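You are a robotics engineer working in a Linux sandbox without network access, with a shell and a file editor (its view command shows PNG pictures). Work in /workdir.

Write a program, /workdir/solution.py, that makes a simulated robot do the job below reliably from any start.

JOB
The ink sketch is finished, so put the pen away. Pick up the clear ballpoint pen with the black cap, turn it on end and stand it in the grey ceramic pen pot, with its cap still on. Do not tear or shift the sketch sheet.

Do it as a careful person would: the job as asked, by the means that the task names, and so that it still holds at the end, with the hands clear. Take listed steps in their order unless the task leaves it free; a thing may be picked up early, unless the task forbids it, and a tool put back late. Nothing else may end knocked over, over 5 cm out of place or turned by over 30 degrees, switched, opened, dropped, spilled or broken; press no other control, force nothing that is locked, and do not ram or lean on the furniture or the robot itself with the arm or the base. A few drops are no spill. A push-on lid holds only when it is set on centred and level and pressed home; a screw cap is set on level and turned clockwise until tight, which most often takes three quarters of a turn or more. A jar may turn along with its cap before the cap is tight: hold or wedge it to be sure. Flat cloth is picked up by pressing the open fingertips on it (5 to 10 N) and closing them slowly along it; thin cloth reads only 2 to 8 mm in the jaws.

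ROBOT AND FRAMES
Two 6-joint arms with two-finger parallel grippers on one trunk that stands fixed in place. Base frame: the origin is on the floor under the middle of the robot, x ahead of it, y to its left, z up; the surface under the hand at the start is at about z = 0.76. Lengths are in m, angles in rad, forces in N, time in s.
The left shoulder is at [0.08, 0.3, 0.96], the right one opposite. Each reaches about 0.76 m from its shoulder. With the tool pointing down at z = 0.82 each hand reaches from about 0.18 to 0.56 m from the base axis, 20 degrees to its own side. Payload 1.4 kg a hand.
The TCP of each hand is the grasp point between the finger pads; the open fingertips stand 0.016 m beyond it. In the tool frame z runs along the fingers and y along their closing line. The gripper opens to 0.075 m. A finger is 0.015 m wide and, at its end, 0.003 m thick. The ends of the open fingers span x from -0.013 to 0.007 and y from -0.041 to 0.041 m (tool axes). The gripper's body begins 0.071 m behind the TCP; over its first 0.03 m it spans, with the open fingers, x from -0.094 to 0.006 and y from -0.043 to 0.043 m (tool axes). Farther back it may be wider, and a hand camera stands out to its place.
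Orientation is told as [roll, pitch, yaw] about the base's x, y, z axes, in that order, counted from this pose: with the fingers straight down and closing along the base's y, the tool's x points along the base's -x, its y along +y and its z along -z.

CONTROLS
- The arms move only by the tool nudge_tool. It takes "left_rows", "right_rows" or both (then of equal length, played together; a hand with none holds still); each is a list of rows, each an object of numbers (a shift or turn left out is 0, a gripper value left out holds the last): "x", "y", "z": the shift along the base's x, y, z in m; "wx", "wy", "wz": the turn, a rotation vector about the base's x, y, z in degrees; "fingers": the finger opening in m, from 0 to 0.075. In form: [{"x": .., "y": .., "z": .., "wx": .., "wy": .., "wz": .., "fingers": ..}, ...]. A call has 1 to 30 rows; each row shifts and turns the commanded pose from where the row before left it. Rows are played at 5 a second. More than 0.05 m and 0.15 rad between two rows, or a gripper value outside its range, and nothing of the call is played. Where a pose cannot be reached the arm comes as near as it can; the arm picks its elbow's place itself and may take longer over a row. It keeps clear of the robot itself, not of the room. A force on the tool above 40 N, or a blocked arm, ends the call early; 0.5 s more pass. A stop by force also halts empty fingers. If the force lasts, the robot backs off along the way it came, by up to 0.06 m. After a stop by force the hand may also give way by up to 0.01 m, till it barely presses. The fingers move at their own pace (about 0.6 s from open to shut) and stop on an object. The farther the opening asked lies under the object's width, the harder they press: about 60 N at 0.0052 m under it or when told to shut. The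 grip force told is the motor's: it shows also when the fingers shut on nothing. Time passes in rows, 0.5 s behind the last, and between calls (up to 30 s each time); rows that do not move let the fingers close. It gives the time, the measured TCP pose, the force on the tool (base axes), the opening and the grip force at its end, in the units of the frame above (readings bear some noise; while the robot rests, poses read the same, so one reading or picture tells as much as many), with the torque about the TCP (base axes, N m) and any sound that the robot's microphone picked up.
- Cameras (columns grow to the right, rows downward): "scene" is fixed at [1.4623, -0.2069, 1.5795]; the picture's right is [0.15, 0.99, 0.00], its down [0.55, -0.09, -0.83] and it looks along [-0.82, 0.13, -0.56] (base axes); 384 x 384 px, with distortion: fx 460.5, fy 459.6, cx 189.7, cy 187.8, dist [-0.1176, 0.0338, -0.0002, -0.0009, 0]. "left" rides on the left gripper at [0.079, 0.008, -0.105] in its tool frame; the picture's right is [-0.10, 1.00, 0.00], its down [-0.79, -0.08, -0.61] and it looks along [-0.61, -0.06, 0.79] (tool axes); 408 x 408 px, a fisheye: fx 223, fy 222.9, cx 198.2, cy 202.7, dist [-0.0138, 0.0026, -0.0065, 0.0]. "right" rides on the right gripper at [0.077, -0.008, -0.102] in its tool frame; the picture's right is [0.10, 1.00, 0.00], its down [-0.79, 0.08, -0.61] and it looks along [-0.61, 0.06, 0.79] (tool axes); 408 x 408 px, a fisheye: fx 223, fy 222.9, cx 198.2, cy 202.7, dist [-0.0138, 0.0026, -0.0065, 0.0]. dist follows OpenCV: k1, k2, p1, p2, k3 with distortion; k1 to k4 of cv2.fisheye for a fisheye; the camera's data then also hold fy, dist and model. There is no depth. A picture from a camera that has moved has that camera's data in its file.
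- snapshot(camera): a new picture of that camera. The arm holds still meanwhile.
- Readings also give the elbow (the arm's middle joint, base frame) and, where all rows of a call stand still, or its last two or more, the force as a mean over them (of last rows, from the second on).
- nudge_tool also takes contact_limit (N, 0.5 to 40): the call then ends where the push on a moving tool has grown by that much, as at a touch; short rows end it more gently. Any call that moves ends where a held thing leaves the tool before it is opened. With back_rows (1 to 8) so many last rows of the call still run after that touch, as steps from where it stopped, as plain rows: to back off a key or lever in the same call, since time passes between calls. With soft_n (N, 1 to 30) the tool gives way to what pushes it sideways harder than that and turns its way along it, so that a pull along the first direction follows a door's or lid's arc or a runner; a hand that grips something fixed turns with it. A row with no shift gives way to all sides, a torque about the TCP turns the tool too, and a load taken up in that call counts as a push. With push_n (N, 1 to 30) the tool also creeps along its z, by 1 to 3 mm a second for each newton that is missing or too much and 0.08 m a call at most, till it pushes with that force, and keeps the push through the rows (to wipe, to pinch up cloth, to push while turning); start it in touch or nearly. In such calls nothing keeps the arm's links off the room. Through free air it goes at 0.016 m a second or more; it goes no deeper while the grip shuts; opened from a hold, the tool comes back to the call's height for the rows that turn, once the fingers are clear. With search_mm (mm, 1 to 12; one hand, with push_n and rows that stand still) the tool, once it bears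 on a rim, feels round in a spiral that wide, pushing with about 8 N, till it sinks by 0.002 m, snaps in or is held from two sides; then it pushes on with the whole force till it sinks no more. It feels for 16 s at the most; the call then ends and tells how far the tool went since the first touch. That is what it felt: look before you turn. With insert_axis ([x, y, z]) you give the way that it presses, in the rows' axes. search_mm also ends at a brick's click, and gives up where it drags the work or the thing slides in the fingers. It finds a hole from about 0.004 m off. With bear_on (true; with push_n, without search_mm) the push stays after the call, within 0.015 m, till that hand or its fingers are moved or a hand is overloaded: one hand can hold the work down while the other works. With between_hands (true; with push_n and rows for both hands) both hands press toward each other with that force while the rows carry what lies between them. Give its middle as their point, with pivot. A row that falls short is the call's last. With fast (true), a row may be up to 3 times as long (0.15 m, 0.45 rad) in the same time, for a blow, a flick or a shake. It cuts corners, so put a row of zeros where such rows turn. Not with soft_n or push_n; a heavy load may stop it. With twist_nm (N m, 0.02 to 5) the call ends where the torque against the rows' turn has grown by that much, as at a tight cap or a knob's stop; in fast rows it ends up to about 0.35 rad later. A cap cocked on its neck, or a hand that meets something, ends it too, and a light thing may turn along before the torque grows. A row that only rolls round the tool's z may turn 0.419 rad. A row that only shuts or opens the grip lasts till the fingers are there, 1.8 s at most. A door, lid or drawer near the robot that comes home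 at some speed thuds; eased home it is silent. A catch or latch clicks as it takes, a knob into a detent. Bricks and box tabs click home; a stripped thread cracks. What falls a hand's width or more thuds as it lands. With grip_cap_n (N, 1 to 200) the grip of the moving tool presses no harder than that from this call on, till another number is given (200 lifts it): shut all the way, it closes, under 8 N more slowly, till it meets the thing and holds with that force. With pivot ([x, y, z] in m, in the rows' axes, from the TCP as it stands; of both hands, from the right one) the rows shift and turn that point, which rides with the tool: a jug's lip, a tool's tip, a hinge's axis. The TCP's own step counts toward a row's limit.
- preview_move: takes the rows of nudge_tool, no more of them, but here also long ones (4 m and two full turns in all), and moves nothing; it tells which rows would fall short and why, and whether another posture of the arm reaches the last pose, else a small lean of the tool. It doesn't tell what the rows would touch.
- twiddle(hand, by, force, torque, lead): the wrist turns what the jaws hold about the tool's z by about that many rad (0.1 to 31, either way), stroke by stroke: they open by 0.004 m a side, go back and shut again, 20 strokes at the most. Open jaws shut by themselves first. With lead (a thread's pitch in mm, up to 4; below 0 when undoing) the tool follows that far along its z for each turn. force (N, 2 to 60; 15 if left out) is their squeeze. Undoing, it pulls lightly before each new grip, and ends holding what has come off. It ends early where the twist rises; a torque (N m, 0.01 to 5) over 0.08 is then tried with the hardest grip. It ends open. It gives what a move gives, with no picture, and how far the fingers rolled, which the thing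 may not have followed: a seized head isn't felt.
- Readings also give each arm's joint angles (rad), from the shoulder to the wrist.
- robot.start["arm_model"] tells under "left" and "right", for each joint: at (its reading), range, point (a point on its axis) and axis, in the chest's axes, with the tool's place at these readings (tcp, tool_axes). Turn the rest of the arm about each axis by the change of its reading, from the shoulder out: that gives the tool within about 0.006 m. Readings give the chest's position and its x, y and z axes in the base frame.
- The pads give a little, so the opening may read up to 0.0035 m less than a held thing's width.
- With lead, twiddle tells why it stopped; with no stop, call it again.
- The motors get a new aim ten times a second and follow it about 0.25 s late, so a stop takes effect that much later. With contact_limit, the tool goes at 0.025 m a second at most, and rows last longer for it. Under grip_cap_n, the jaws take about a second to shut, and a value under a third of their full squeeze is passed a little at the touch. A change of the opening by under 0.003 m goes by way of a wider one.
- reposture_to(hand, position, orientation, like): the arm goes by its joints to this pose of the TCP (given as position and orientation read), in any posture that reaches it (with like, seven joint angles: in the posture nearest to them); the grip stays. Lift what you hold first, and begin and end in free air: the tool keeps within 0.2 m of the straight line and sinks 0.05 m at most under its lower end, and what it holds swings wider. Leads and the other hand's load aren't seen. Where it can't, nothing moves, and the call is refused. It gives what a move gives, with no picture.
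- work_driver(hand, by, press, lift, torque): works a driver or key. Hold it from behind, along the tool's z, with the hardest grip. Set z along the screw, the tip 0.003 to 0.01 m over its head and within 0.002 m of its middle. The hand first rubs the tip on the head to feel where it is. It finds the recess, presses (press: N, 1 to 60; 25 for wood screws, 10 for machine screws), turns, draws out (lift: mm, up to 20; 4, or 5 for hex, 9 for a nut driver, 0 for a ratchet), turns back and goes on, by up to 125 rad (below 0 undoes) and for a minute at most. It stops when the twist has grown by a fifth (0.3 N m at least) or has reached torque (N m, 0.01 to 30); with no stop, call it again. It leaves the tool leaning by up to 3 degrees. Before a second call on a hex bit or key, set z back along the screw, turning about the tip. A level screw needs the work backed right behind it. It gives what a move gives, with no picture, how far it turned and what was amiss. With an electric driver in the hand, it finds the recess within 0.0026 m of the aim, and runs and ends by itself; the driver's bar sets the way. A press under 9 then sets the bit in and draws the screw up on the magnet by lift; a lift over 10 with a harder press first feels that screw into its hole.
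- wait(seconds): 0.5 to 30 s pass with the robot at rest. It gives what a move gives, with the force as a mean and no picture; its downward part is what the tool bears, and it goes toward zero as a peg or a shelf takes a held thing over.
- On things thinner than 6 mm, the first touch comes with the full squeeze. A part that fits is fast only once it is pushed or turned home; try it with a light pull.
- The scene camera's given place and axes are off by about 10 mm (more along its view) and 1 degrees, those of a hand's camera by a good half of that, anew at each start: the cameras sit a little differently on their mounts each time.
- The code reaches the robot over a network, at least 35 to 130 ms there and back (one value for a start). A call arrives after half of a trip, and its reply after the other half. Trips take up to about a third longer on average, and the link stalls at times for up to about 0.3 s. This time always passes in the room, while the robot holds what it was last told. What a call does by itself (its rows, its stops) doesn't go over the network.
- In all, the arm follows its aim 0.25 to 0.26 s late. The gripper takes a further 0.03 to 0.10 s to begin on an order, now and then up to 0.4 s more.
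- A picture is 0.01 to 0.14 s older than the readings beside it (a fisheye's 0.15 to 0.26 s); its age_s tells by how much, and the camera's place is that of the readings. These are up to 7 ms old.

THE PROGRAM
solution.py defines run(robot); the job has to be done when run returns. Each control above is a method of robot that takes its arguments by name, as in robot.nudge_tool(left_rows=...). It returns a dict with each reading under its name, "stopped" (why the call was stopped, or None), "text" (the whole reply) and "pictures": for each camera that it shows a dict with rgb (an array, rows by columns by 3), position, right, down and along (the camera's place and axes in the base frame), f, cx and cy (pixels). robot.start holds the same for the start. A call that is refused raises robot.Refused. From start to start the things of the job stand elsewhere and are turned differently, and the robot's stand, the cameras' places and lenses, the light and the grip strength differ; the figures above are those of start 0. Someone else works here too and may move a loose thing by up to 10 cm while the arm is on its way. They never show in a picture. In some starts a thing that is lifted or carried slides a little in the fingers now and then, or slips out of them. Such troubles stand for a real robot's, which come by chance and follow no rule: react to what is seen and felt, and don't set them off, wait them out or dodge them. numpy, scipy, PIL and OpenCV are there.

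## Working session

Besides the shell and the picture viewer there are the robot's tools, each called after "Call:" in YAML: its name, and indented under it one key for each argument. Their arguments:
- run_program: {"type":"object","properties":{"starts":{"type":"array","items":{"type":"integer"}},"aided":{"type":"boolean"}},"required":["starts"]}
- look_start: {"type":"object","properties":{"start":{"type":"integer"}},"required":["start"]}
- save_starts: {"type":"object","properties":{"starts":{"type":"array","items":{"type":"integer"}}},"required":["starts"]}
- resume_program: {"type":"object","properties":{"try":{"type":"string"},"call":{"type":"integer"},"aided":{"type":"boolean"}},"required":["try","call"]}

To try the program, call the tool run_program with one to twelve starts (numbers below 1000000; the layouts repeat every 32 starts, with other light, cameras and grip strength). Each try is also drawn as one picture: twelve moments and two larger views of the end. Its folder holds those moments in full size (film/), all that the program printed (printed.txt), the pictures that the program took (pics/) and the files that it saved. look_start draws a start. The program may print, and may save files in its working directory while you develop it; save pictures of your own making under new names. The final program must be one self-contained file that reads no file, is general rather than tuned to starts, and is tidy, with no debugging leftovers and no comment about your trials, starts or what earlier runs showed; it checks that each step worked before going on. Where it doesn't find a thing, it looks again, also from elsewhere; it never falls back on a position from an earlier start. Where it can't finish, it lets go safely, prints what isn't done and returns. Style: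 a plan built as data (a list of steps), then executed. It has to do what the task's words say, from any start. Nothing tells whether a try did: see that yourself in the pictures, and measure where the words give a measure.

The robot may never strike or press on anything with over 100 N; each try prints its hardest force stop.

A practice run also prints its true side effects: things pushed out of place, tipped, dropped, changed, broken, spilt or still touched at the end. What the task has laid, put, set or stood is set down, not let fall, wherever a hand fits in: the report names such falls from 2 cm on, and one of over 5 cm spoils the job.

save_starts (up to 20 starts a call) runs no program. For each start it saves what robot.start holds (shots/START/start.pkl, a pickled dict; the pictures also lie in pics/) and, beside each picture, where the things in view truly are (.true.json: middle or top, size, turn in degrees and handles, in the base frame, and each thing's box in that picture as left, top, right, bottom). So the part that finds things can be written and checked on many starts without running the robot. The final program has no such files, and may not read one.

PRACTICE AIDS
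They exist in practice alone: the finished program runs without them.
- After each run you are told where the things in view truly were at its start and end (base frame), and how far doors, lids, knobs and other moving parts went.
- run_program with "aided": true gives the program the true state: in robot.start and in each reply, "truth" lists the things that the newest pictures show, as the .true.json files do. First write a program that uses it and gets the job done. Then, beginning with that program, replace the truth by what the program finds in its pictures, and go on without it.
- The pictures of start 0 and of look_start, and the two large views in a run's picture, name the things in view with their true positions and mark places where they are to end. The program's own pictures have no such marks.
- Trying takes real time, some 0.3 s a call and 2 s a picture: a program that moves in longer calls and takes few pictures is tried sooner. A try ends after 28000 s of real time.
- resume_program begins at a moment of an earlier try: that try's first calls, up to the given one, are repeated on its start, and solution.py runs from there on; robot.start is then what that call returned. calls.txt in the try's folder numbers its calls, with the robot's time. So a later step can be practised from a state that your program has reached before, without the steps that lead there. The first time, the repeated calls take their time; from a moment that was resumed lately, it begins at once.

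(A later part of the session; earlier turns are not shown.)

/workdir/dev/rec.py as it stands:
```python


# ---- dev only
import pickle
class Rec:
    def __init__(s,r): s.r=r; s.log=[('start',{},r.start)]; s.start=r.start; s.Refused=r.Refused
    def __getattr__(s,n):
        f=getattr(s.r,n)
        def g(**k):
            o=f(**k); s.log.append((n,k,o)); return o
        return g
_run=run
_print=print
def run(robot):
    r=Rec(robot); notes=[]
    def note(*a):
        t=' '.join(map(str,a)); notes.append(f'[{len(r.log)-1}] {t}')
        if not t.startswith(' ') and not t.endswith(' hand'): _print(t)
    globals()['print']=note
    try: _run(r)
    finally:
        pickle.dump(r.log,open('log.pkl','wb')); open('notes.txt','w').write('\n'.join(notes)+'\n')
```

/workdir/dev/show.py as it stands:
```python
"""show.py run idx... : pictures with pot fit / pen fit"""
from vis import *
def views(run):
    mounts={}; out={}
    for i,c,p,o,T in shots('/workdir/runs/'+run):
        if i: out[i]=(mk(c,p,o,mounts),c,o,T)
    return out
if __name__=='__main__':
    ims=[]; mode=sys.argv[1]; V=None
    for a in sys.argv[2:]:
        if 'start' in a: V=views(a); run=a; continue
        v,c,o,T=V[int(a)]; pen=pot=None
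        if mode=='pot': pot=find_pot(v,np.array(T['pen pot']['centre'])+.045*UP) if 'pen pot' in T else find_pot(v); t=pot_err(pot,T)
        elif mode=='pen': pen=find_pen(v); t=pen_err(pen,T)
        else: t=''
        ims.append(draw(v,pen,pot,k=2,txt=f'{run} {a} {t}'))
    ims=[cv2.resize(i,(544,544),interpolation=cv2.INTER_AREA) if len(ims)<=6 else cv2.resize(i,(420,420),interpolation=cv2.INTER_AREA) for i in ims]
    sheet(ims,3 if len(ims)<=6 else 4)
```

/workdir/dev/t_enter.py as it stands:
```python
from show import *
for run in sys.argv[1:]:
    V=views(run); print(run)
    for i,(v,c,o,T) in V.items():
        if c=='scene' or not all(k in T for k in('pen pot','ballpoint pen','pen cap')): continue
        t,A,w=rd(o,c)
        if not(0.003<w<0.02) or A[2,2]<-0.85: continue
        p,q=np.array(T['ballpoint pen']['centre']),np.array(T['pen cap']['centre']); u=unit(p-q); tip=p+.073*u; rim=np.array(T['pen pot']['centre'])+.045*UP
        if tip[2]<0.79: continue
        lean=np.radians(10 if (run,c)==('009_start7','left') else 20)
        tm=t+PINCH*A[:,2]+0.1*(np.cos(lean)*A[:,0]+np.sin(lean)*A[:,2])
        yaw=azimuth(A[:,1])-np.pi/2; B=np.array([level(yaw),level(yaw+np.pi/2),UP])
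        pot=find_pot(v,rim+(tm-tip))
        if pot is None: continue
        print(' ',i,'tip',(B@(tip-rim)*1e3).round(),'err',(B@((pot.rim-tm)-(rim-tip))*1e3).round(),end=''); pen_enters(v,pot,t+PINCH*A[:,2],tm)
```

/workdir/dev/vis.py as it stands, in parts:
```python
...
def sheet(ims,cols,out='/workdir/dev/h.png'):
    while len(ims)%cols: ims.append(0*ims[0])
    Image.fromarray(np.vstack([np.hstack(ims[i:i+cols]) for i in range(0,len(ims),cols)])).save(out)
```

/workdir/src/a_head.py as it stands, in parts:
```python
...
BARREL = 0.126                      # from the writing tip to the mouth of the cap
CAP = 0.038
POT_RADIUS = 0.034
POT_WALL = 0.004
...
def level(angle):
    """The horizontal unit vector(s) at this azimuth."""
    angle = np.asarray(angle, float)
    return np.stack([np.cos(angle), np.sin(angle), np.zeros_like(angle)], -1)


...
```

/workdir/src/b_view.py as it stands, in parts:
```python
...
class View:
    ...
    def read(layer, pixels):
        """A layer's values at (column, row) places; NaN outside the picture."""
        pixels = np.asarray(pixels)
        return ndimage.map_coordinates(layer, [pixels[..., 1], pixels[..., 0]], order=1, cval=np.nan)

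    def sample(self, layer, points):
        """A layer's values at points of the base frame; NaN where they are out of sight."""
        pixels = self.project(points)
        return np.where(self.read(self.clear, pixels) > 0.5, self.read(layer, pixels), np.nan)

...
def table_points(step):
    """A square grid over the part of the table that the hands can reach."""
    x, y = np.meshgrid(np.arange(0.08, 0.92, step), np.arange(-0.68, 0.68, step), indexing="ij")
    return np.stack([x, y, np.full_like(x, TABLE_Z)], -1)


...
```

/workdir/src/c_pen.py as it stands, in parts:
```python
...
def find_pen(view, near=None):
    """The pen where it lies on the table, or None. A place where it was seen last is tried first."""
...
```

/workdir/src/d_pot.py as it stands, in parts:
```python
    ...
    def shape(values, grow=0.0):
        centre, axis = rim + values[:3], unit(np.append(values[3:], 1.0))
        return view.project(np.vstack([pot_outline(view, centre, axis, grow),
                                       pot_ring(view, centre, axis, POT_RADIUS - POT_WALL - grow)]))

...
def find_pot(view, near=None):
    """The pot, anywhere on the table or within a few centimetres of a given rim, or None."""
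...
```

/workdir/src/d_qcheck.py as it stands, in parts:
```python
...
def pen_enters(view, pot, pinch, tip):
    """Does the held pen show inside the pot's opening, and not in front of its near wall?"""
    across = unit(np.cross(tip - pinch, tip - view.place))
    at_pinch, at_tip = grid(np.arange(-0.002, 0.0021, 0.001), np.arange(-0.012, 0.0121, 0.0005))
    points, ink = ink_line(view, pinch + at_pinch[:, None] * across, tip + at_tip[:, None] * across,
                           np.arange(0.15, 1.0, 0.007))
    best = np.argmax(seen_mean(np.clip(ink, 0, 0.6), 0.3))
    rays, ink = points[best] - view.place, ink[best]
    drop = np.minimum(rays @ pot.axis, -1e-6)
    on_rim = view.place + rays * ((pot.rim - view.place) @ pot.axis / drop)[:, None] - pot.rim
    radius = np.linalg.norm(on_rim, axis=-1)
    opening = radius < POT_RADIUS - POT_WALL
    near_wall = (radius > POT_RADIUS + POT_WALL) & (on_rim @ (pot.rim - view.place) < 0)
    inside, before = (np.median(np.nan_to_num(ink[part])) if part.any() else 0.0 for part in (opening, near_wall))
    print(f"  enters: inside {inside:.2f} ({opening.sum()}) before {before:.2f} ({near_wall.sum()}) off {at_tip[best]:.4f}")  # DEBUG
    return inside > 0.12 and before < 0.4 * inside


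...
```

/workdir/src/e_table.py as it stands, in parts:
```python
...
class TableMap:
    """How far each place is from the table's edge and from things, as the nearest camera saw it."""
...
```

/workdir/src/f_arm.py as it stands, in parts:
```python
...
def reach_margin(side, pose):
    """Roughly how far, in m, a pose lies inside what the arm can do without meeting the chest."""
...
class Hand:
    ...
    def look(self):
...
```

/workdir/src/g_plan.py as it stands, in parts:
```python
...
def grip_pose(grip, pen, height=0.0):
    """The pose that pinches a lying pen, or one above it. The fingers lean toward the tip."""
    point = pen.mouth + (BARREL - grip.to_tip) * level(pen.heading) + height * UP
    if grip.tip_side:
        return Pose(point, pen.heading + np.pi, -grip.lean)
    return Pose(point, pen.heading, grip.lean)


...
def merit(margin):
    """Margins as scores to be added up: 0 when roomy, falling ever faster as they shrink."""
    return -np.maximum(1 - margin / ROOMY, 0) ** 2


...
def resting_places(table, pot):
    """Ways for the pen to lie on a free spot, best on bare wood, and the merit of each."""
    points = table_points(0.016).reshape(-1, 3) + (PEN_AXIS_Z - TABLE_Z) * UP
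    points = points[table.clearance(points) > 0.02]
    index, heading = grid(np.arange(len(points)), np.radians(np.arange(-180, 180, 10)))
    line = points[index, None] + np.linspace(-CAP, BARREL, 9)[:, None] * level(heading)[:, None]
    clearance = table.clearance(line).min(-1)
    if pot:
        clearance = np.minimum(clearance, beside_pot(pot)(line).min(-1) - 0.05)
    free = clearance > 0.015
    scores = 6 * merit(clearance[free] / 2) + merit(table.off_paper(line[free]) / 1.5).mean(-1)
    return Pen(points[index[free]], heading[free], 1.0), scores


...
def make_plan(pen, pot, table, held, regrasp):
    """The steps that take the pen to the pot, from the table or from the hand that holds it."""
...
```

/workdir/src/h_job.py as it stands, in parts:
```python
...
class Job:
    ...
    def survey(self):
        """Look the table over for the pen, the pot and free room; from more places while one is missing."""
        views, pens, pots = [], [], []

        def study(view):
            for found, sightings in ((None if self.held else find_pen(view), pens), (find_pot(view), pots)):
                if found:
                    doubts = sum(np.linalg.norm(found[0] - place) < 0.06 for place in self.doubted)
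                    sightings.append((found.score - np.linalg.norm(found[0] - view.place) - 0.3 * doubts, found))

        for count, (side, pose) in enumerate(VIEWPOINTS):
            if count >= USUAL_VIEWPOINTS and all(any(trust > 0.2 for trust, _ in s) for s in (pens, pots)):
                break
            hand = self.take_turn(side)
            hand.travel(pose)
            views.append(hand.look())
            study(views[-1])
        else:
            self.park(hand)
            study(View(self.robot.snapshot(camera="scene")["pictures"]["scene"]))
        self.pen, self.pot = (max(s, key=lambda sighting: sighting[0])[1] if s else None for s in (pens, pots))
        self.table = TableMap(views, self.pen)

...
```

View /workdir/dev/h.png

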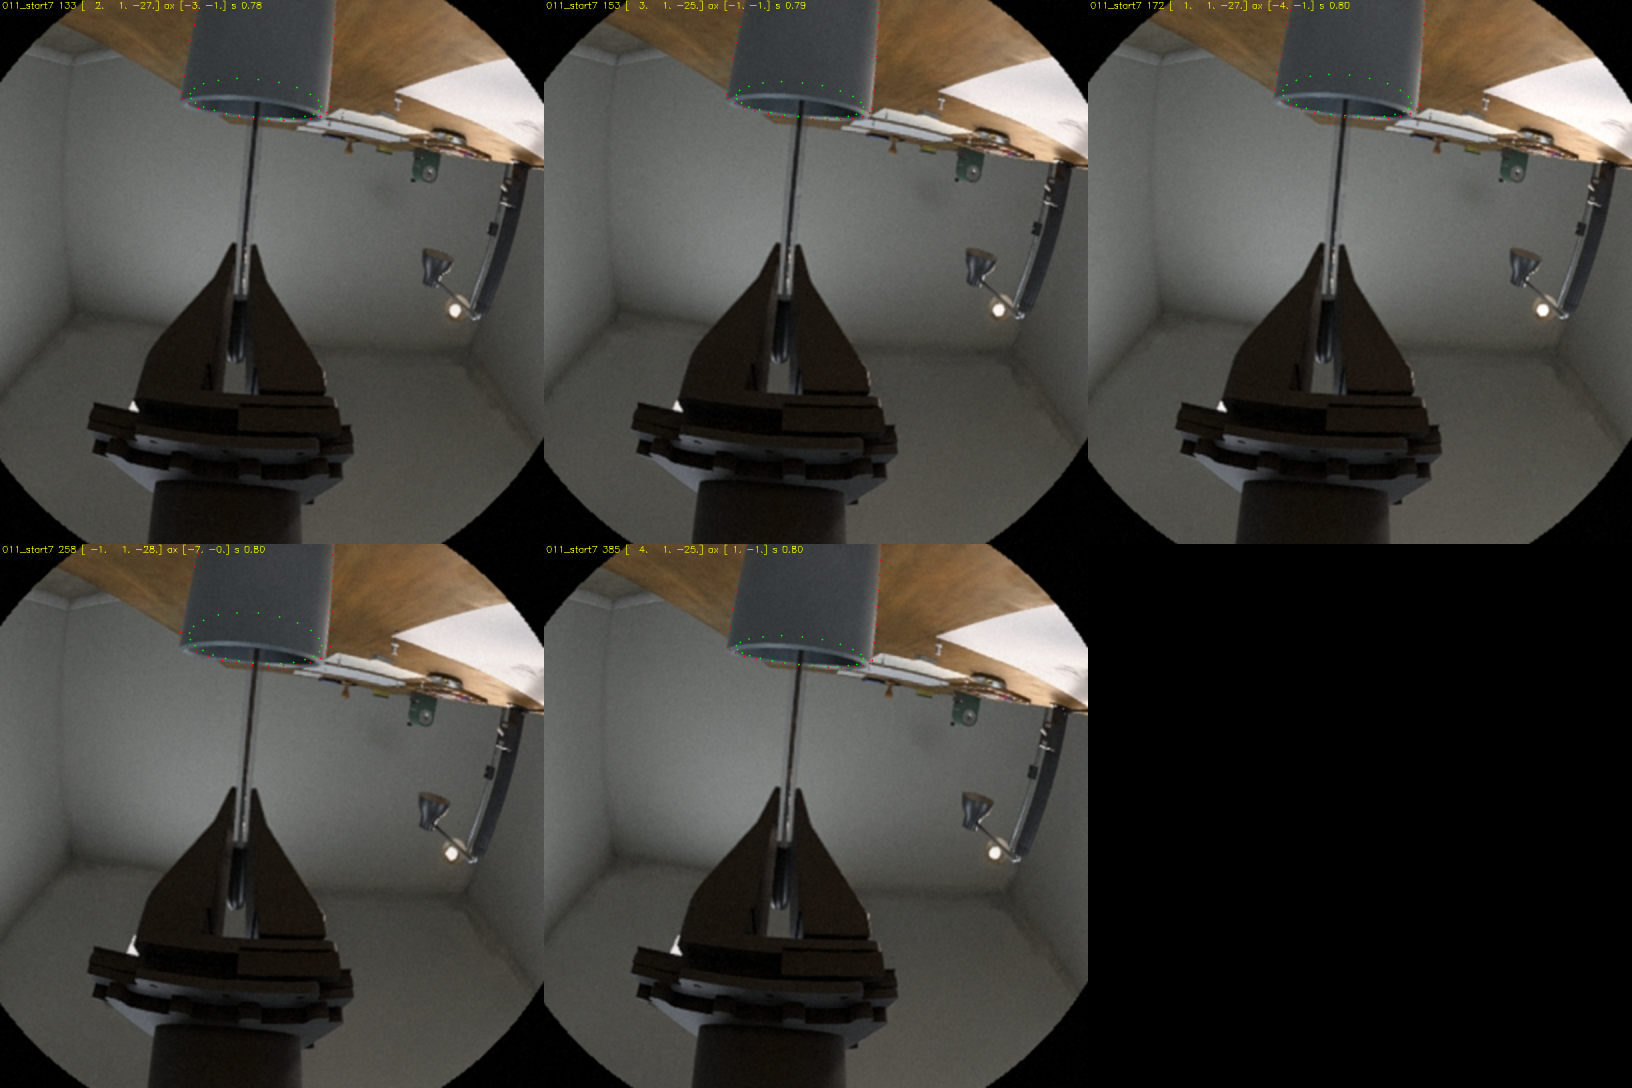

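```bash
cd /workdir; python - <<'E'
import re
p='src/d_qcheck.py'; s=open(p).read()
s=s.replace("""    radius = np.linalg.norm(on_rim, axis=-1)
    opening = radius < POT_RADIUS - POT_WALL
    near_wall = (radius > POT_RADIUS + POT_WALL) & (on_rim @ (pot.rim - view.place) < 0)
""","""    radius, far = np.linalg.norm(on_rim, axis=-1), on_rim @ (pot.rim - view.place) > 0
    opening = far & (radius < POT_RADIUS - POT_WALL)
    near_wall = ~far & (radius > POT_RADIUS + POT_WALL)
""")
open(p,'w').write(s)
E
dev/build.sh dev; cd dev; cat build.sh vis.py; python t_enter.py 011_start7 009_start7 011_start8 011_start9 009_start5 | grep -v "^$"
```

```text
1107 solution.py
#!/bin/bash
# build.sh dev|final
cd /workdir
if [ "$1" = final ]; then cat src/*.py | grep -v '# DEBUG$' > solution.py; else cat src/*.py dev/rec.py > solution.py; fi
python -c "import ast;ast.parse(open('/workdir/solution.py').read())" && wc -l solution.py
import sys,os,pickle,json,time,glob
sys.path.insert(0,'/workdir/dev')
import numpy as np, cv2
from PIL import Image
from data import shots
src=''.join(open(f).read() for f in sorted(glob.glob('/workdir/src/*.py')))
exec(compile(src,'src','exec'))
np.set_printoptions(precision=4,suppress=True,linewidth=200)
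def rd(o,h): return np.array(o[h+'_position']),Rotation.from_euler('xyz',o[h+'_orientation']).as_matrix()@np.diag([-1.,1,-1]),o[h+'_gripper_width']
def mk(c,pic,o,mounts=None):
    v=View(pic)
    if c!='scene':
        m=Mount() if mounts is None else mounts.setdefault(c,Mount())
        t,A,w=rd(o,c); m.learn(v,t,A,w); v.shift=m.shift
        v.place=v.place+A@m.shift; v.hide_gripper(t,A,w)
    v.rgb=pic['rgb']; return v
def starts():
    for s in sorted(map(int,os.listdir('/workdir/shots'))):
        d=pickle.load(open(f'/workdir/shots/{s}/start.pkl','rb')); T={}
        for c in ('scene','left','right'):
            for t in json.load(open(f'/workdir/shots/{s}/pics/000_{c}.true.json'))['things']: T[t['name']]=t
        for c,p in d['pictures'].items(): yield s,c,p,d,T
def pen_err(p,T):
    if p is None: return None
    if 'pen cap' not in T or 'ballpoint pen' not in T: return '?',round(p.score,2)
    a,b=np.array(T['ballpoint pen']['centre']),np.array(T['pen cap']['centre']); h=azimuth(a-b); e=p.mouth-(b+0.019*level(h))
    return 'al %.0f lat %.0f ang %.1f s %.2f'%(e@level(h)*1e3,e@level(h+np.pi/2)*1e3,np.degrees(wrap(p.heading-h)),p.score)
def pot_err(p,T):
    if p is None: return None
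    if 'pen pot' not in T: return '?',p.rim,round(p.score,2)
    return '%s ax %s s %.2f'%(((p.rim-T['pen pot']['centre']-0.045*UP)*1e3).round(),np.degrees(p.axis[:2]).round(),p.score)
def draw(v,pen=None,pot=None,k=2,txt=''):
    im=cv2.resize(np.ascontiguousarray(v.rgb),None,fx=k,fy=k,interpolation=cv2.INTER_CUBIC)
    def dots(P,c):
        for q in v.project(P): cv2.circle(im,tuple(int(x) for x in (q+.5)*k),1,c,-1)
    if pen: dots(pen.mouth+np.array([-CAP,0,.03,.06,.09,BARREL])[:,None]*level(pen.heading),(255,0,0))
    if pot: dots(pot_outline(v,pot.rim,pot.axis),(255,0,0)); dots(pot_ring(v,pot.rim,pot.axis,POT_RADIUS-POT_WALL),(0,255,0))
    cv2.putText(im,txt,(3,12),0,.45,(255,255,0))
    return cv2.resize(im,(408*k,408*k))
def sheet(ims,cols,out='/workdir/dev/h.png'):
    while len(ims)%cols: ims.append(0*ims[0])
    Image.fromarray(np.vstack([np.hstack(ims[i:i+cols]) for i in range(0,len(ims),cols)])).save(out)
011_start7
  109 tip [-105.   -9.   53.] err [  4.   0. -13.]  enters: inside 0.39 (11) before 0.00 (0) off 0.0000
  112 tip [-67.   2.  -9.] err [11. -0. -6.]  enters: inside 0.70 (5) before 0.13 (28) off 0.0000
  133 tip [  6.   1. -30.] err [ 8. -0. -3.]  enters: inside 0.71 (11) before -0.02 (17) off 0.0000
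  153 tip [  4.  -1. -29.] err [ 9. -2. -3.]  enters: inside 0.68 (11) before -0.00 (16) off 0.0005
  172 tip [  1.  -1. -28.] err [ 6. -1. -4.]  enters: inside 0.71 (13) before -0.02 (10) off 0.0000
  236 tip [-91.  -1.  55.] err [-1.  2. -8.]  enters: inside 0.25 (13) before 0.00 (0) off 0.0000
  239 tip [-76.  -1.  -7.] err [-2. -1. -9.]  enters: inside 0.69 (9) before 0.12 (15) off 0.0000
  258 tip [  0.   1. -31.] err [ 4. -1. -3.]  enters: inside 0.66 (11) before -0.00 (18) off 0.0000
  279 tip [ -2.  -1. -28.] err [ 1. -1. -3.]  enters: inside 0.71 (13) before 0.01 (9) off 0.0010
  298 tip [ -4.  -1. -28.] err [-0. -1. -4.]  enters: inside 0.72 (13) before 0.00 (8) off 0.0005
  362 tip [-88.   2.  54.] err [ 0.  1. -8.]  enters: inside 0.17 (13) before 0.00 (0) off 0.0005
  365 tip [-73.   1.  -7.] err [ 5. -1. -5.]  enters: inside 0.73 (5) before 0.18 (26) off 0.0005
  385 tip [ -1.  -0. -31.] err [ 5. -1. -1.]  enters: inside 0.73 (9) before -0.02 (27) off -0.0005
009_start7
  109 tip [-96.  -0.  24.] err [9. 2. 4.]  enters: inside 0.24 (8) before -0.07 (19) off 0.0005
  111 tip [-64.   0.  24.] err [5. 1. 5.]  enters: inside -0.17 (9) before 0.00 (0) off 0.0005
  115 tip [-44.   0.  17.] err [ 8. -1.  4.]  enters: inside -0.04 (7) before 0.00 (0) off 0.0005
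  136 tip [ 40.  -2. -20.] err [ 8. -0.  0.]  enters: inside -0.01 (6) before -0.05 (9) off -0.0010
  281 tip [-111.  -26.   51.] err [  1.   1. -12.]  enters: inside 0.21 (3) before 0.17 (2) off 0.0000
  283 tip [-90.  -1.  44.] err [  1.   1. -10.]  enters: inside 0.51 (12) before 0.00 (0) off 0.0000
  286 tip [-66.   1.   1.] err [ 6.  1. -7.]  enters: inside 0.71 (6) before 0.14 (15) off 0.0005
  290 tip [11.  3.  7.] err [5. 1. 0.]  enters: inside 0.14 (3) before 0.00 (0) off 0.0000
  306 tip [ 10.   3. -24.] err [ 7.  0. -1.]  enters: inside 0.66 (8) before -0.03 (15) off 0.0000
011_start8
  104 tip [-98.   8.  32.] err [ 2.  2. -3.]  enters: inside 0.39 (11) before 0.07 (20) off 0.0005
  107 tip [-66.   5.  -1.] err [ 2.  2. -1.]  enters: inside 0.50 (8) before -0.06 (19) off 0.0005
  128 tip [ -3.   0. -29.] err [ 2.  3. -1.]  enters: inside 0.61 (9) before -0.01 (23) off -0.0005
011_start9
  104 tip [-94.   2.  33.] err [-1. -2. -2.]  enters: inside 0.28 (13) before 0.21 (9) off 0.0005
  107 tip [-69.  -3.  -5.] err [ 0. -0. -1.]  enters: inside 0.37 (7) before 0.10 (21) off 0.0000
  128 tip [ -5.  -2. -26.] err [ 1.  2. -1.]  enters: inside 0.38 (8) before -0.01 (21) off 0.0000
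009_start5
  102 tip [-88.   7.  44.] err [ 1.  2. -2.]  enters: inside 0.36 (13) before 0.00 (0) off -0.0005
  105 tip [-63.   3.  10.] err [ 5.  2. -1.]  enters: inside 0.47 (8) before -0.03 (8) off -0.0010
  109 tip [11.  1. 14.] err [-1.  4.  7.]  enters: inside 0.00 (0) before 0.00 (0) off -0.0010
  127 tip [ 11.   2. -19.] err [5. 2. 4.]  enters: inside 0.48 (10) before -0.01 (7) off -0.0010
```

```bash
cd /workdir/dev; cat > t_map.py <<'E'
from show import *
def cell(table,p): return tuple(map(int,((np.asarray(p)-table.origin)[1::-1]/table.STEP).round()))
def mapim(table,views,pen=None,place=None,T=None):
    P=table_points(table.STEP); best=np.full(P.shape[:2],9.); im=np.zeros(P.shape,np.uint8)
    for v in views:
        c=np.stack([v.sample(v.rgb[...,k].astype(np.float32),P) for k in range(3)],-1); d=np.linalg.norm(P-v.place,axis=-1)
        m=np.isfinite(c[...,0])&(d<np.minimum(best,.6)); best[m]=d[m]; im[m]=c[m]
    im2=im.copy(); z=table.clearance(P)==0; im2[z]=im2[z]//2+np.uint8([100,0,0]); im2[table.headroom(P)==0]=(0,0,255)
    z=table.off_paper(P)==0; im2[z]=im2[z]//2+np.uint8([0,80,80])
    for p,col in((pen,(0,255,0)),(place,(255,0,255))):
        if p is not None: cv2.line(im2,cell(table,p.mouth-CAP*level(p.heading)),cell(table,p.mouth+BARREL*level(p.heading)),col)
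    for t in (T or {}).values():
        if 'magnet' in t['name'] or 'nut' in t['name']: cv2.circle(im2,cell(table,t['centre']),1,(255,255,0),-1)
    return cv2.resize(np.vstack([im[::-1,::-1][50:],im2[::-1,::-1][50:]]),None,fx=1.6,fy=1.6)
def survey(r):
    V=views(r); vs=[x[0] for x in list(V.values())[:4]]
    pens=[(p.score-np.linalg.norm(p.mouth-v.place),p) for v in vs for p in [find_pen(v)] if p]
    pots=[(p.score-np.linalg.norm(p.rim-v.place),p) for v in vs for p in [find_pot(v)] if p]
    return vs,max(pens,key=lambda s:s[0])[1],max(pots,key=lambda s:s[0])[1],list(V.values())[2][3]
if __name__=='__main__':
  ims=[]
  for r in sys.argv[1:]:
    vs,pen,pot,T=survey(r)
    table=TableMap(vs,pen); plan=make_plan(pen,pot,table,None,False); print(r,[(s.action,s.side,s.details) for s in plan[:3]])
    ims.append(mapim(table,vs,pen,plan[1].details.get('place'),T))
  sheet(ims,3)
E
python t_map.py 011_start7 011_start8 011_start9 009_start5 011_start10 011_start11
```

```text
011_start7 [('pick', 'left', {'grip': Grip(to_tip=0.1, tip_side=False, lean=np.float64(0.17453292519943295))}), ('lay', 'left', {'place': Pen(mouth=array([0.432, 0.056, 0.765]), heading=np.float64(-0.5235987755982988), score=1.0)}), ('pick', 'right', {'grip': Grip(to_tip=0.1, tip_side=True, lean=np.float64(0.3490658503988659))})]
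011_start8 [('pick', 'left', {'grip': Grip(to_tip=0.1, tip_side=False, lean=np.float64(0.3490658503988659))}), ('lay', 'left', {'place': Pen(mouth=array([0.416, 0.008, 0.765]), heading=np.float64(-0.8726646259971648), score=1.0)}), ('pick', 'right', {'grip': Grip(to_tip=0.1, tip_side=True, lean=np.float64(0.3490658503988659))})]
011_start9 [('pick', 'left', {'grip': Grip(to_tip=0.1, tip_side=False, lean=np.float64(0.17453292519943295))}), ('lay', 'left', {'place': Pen(mouth=array([ 0.368, -0.008,  0.765]), heading=np.float64(-1.2217304763960306), score=1.0)}), ('pick', 'right', {'grip': Grip(to_tip=0.1, tip_side=True, lean=np.float64(0.3490658503988659))})]
009_start5 [('pick', 'left', {'grip': Grip(to_tip=0.1, tip_side=False, lean=np.float64(-0.5235987755982988))}), ('lay', 'left', {'place': Pen(mouth=array([0.464, 0.168, 0.765]), heading=np.float64(-2.0943951023931953), score=1.0)}), ('pick', 'left', {'grip': Grip(to_tip=0.1, tip_side=True, lean=np.float64(0.3490658503988659))})]
011_start10 [('pick', 'left', {'grip': Grip(to_tip=0.1, tip_side=False, lean=np.float64(0.3490658503988659))}), ('lay', 'left', {'place': Pen(mouth=array([0.4  , 0.024, 0.765]), heading=np.float64(-0.8726646259971648), score=1.0)}), ('pick', 'right', {'grip': Grip(to_tip=0.1, tip_side=True, lean=np.float64(0.3490658503988659))})]
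011_start11 [('pick', 'left', {'grip': Grip(to_tip=0.1, tip_side=False, lean=np.float64(0.17453292519943295))}), ('lay', 'left', {'place': Pen(mouth=array([0.368, 0.008, 0.765]), heading=np.float64(-1.0471975511965976), score=1.0)}), ('pick', 'right', {'grip': Grip(to_tip=0.1, tip_side=True, lean=np.float64(0.3490658503988659))})]
```

View /workdir/dev/h.png

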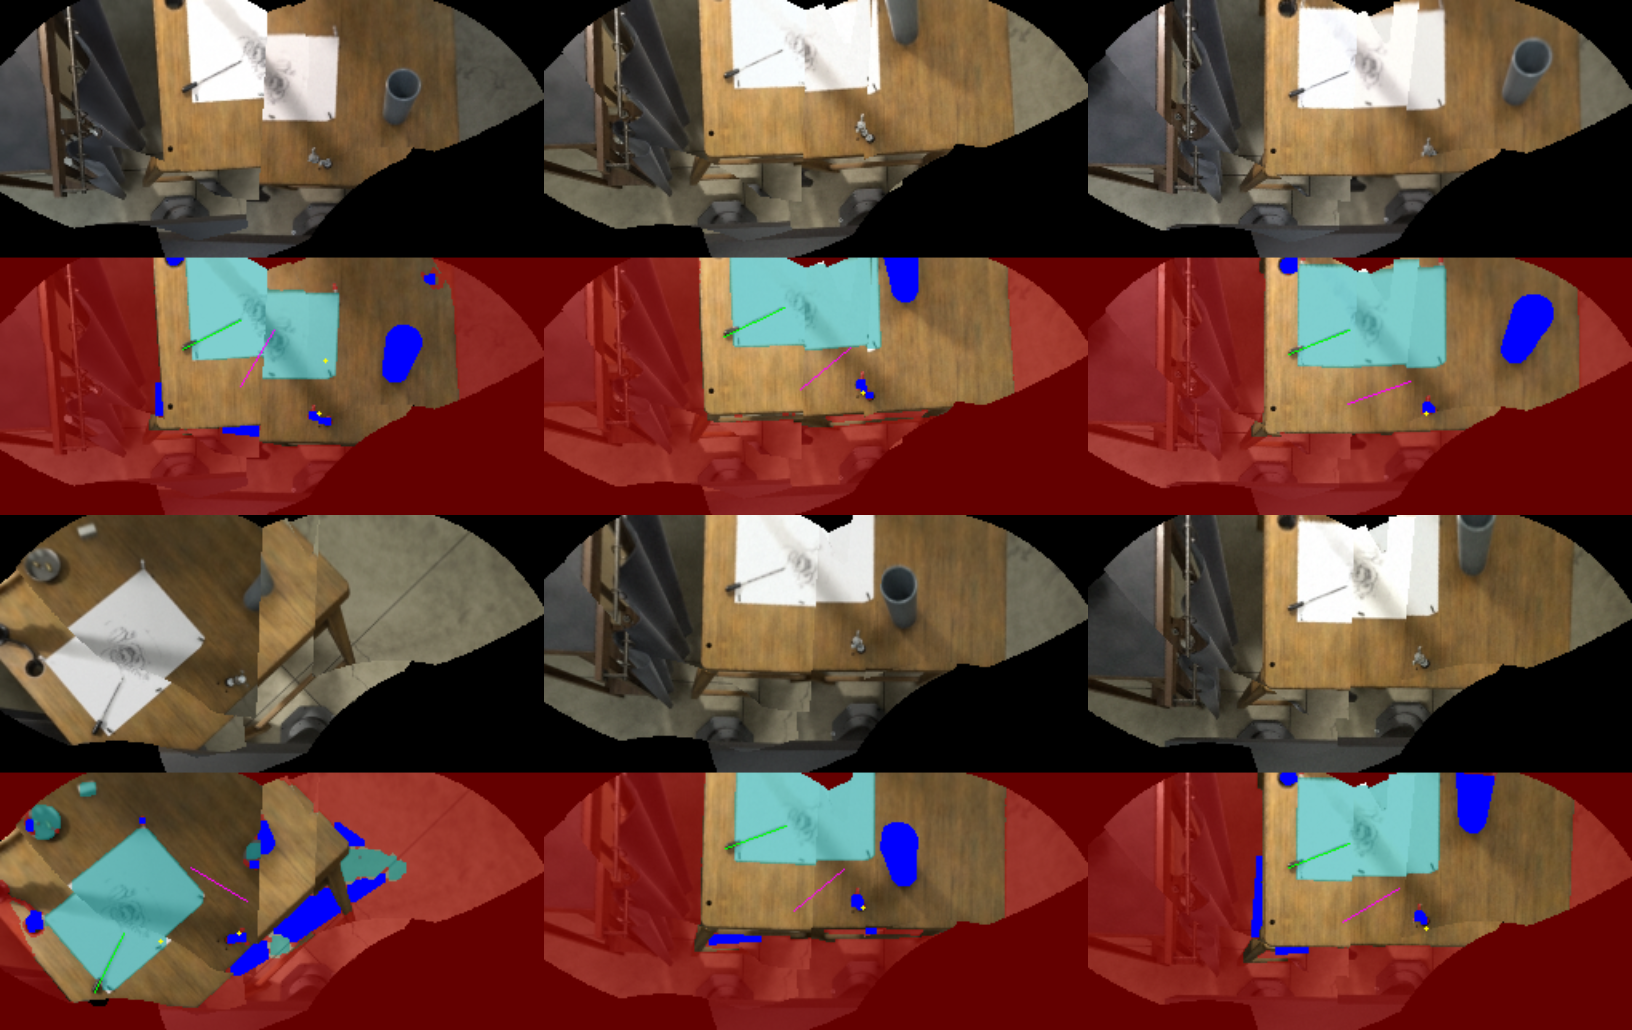

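```bash
cd /workdir; cat > src/e_table.py <<'E'
# ---------------------------------------------------------------- free room on the table

def chart(views, points, pen):
    """Masks over a grid of table points, from one camera's views: seen, blocked, under something bulky, paper."""
    nearest = np.full(points.shape[:2], np.inf)
    wood, flat = np.zeros((2,) + nearest.shape, bool)
    for view in views:
        surface = view.sample(view.surface, points)
        distance = np.linalg.norm(points - view.place, axis=-1)
        better = np.isfinite(surface) & (distance < np.minimum(nearest, 0.6))
        nearest[better] = distance[better]
        flat[better] = surface[better] > 0.5
        wood[better] = view.sample(view.wood, points[better]) > 0.5
    seen = np.isfinite(nearest)
    paper = ndimage.binary_opening(ndimage.binary_closing(flat & ~wood), np.ones((7, 7)))
    free = flat & (wood | ndimage.binary_dilation(paper, iterations=2))
    if pen is not None:
        offset = points - pen.mouth
        along, across = offset @ level(pen.heading), offset @ level(pen.heading + np.pi / 2)
        free |= (np.abs(across) < 0.04) & (along > -CAP - 0.03) & (along < BARREL + 0.03)
    free = ~ndimage.binary_opening(~free, np.ones((2, 2)))
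    regions, _ = ndimage.label(ndimage.binary_opening(free, np.ones((7, 7))))
    top = np.zeros(free.shape, np.uint8)
    if regions.any():
        largest = regions == np.argmax(np.bincount(regions.ravel())[1:]) + 1
        cv2.fillConvexPoly(top, cv2.convexHull(np.argwhere(largest)[:, ::-1].astype(np.int32)), 1)
    things = ndimage.binary_erosion(top, iterations=4) & seen & ~free
    border = paper & ndimage.binary_dilation(ndimage.binary_opening(wood, np.ones((5, 5))), iterations=6)
    return nearest, seen & (~free | (top == 0) | border), ndimage.binary_opening(things, np.ones((4, 4))), paper


class TableMap:
    """How far each place is from the table's edge, from things, and from the sheet's border with its holders."""

    STEP = 0.004

    def __init__(self, views_by_hand, pen):
        points = table_points(self.STEP)
        self.origin = points[0, 0]
        distance, *masks = map(np.array, zip(*(chart(views, points, pen) for views in views_by_hand)))
        trusted = distance < 1.3 * distance.min(axis=0)
        blocked, bulky, paper = ((mask & trusted).any(axis=0) for mask in masks)
        self.clearance = self.distance_from(blocked | ~trusted.any(axis=0))
        self.headroom = self.distance_from(bulky)
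        self.off_paper = self.distance_from(paper)

    def distance_from(self, taken):
        """A function that tells how far points lie from the taken cells."""
        layer = ndimage.distance_transform_edt(~taken) * self.STEP if taken.any() else np.ones(taken.shape)

        def distance(points):
            cells = np.moveaxis((points - self.origin)[..., :2] / self.STEP, -1, 0)
            return ndimage.map_coordinates(layer, cells, order=0, mode="nearest")

        return distance


E
python - <<'E'
p='/workdir/src/e_table.py'; s=open(p).read()
s=s.replace('''"""Masks over a grid of table points, from one camera's views: seen, blocked, under something bulky, paper."""''','''"""For a grid of table points: how near one camera came, and what is blocked, under something bulky, paper."""''')
open(p,'w').write(s)
p='/workdir/src/h_job.py'; s=open(p).read()
s=s.replace("views, pens, pots = [], [], []","views, pens, pots = {side: [] for side in self.hands}, [], []")
s=s.replace("""            views.append(hand.look())
            study(views[-1])""","""            views[side].append(hand.look())
            study(views[side][-1])""")
s=s.replace("TableMap(views, self.pen)","TableMap(views.values(), self.pen)")
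open(p,'w').write(s)
p='/workdir/src/g_plan.py'; s=open(p).read()
s=s.replace("scores = 6 * merit(clearance[free] / 2) + merit(table.off_paper(line[free]) / 1.5).mean(-1)","scores = 8 * merit(clearance[free] / 2) - 2 * (table.off_paper(line[free]) == 0).any(-1)")
open(p,'w').write(s)
p='/workdir/dev/t_map.py'; s=open(p).read()
s=s.replace("TableMap(vs,pen)","TableMap([vs[:2],vs[2:]],pen)")
s=s.replace("print(r,[(s.action,s.side,s.details) for s in plan[:3]])","""pl=plan[1].details.get('place'); print(r,[(s.side[0],g.to_tip,g.tip_side,round(np.degrees(g.lean))) for s in plan[:3] for g in [s.details.get('grip')] if g],pl and (pl.mouth[:2],round(np.degrees(pl.heading)),'clear %.3f'%table.clearance(pl.mouth+np.linspace(-CAP,BARREL,9)[:,None]*level(pl.heading)).min(),'reach',[round(float(reach_margin(s.side,grip_pose(s.details['grip'],pl))),3) for s in (plan[0],plan[2])]))""")
open(p,'w').write(s)
E
cd dev; python t_map.py 011_start7 011_start8 011_start9 009_start5 011_start10 011_start11; cp h.png m0.png;  python t_map.py 011_start12 009_start0 009_start2 009_start4 009_start6 008_start1
```

```text
011_start7 [('l', 0.1, False, 30), ('r', 0.1, True, 20)] (array([ 0.368, -0.024]), -80, 'clear 0.032', 'reach', [0.135, 0.049])
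011_start8 [('l', 0.1, False, 20), ('r', 0.1, True, 20)] (array([0.4  , 0.024]), -60, 'clear 0.036', 'reach', [0.112, 0.032])
011_start9 [('l', 0.1, False, 10), ('r', 0.1, True, 20)] (array([0.352, 0.008]), -70, 'clear 0.052', 'reach', [0.096, 0.05])
009_start5 [('l', 0.1, False, -30), ('l', 0.1, True, 20)] (array([0.464, 0.136]), -130, 'clear 0.048', 'reach', [0.065, 0.056])
011_start10 [('l', 0.1, False, 20), ('r', 0.1, True, 20)] (array([0.384, 0.04 ]), -60, 'clear 0.039', 'reach', [0.134, 0.027])
011_start11 [('l', 0.1, False, 10), ('r', 0.1, True, 20)] (array([0.352, 0.024]), -70, 'clear 0.050', 'reach', [0.106, 0.042])
011_start12 [('l', 0.1, False, 10), ('r', 0.1, True, 10)] (array([0.304, 0.072]), -70, 'clear 0.048', 'reach', [0.085, 0.05])
009_start0 [('l', 0.1, False, 20), ('r', 0.1, True, 20)] (array([0.352, 0.024]), -70, 'clear 0.048', 'reach', [0.128, 0.042])
009_start2 [('l', 0.1, False, 20), ('r', 0.1, True, 20)] (array([0.384, 0.04 ]), -60, 'clear 0.047', 'reach', [0.134, 0.027])
009_start4 [('l', 0.1, False, 20), ('r', 0.1, True, 20)] (array([0.32 , 0.024]), -70, 'clear 0.036', 'reach', [0.096, 0.049])
009_start6 [('l', 0.1, False, 20), ('r', 0.1, True, 20)] (array([0.384, 0.024]), -60, 'clear 0.031', 'reach', [0.124, 0.041])
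008_start1 [('l', 0.1, False, 20), ('r', 0.1, True, 20)] (array([0.304, 0.024]), -70, 'clear 0.032', 'reach', [0.08, 0.052])
```

View /workdir/dev/m0.png

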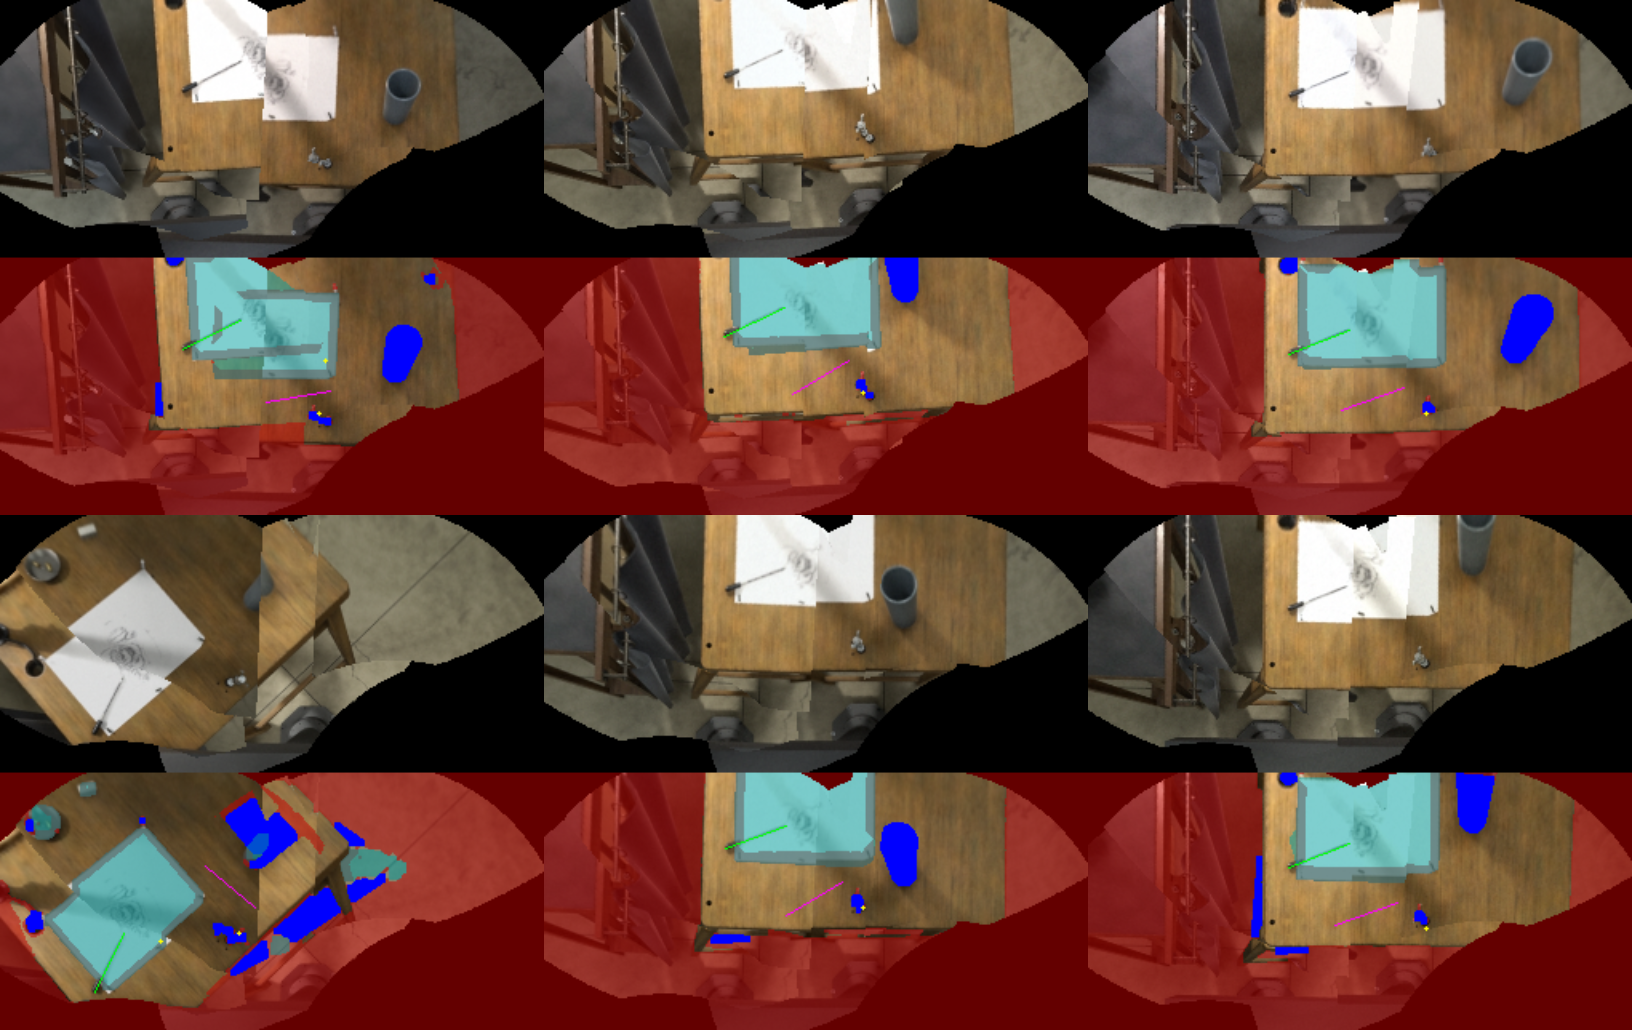

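```bash
cd /workdir; dev/build.sh dev; cat dev/rec.py
```

```text
1116 solution.py


# ---- dev only
import pickle
class Rec:
    def __init__(s,r): s.r=r; s.log=[('start',{},r.start)]; s.start=r.start; s.Refused=r.Refused
    def __getattr__(s,n):
        f=getattr(s.r,n)
        def g(**k):
            o=f(**k); s.log.append((n,k,o)); return o
        return g
_run=run
_print=print
def run(robot):
    r=Rec(robot); notes=[]
    def note(*a):
        t=' '.join(map(str,a)); notes.append(f'[{len(r.log)-1}] {t}')
        if not t.startswith(' ') and not t.endswith(' hand'): _print(t)
    globals()['print']=note
    try: _run(r)
    finally:
        pickle.dump(r.log,open('log.pkl','wb')); open('notes.txt','w').write('\n'.join(notes)+'\n')
```

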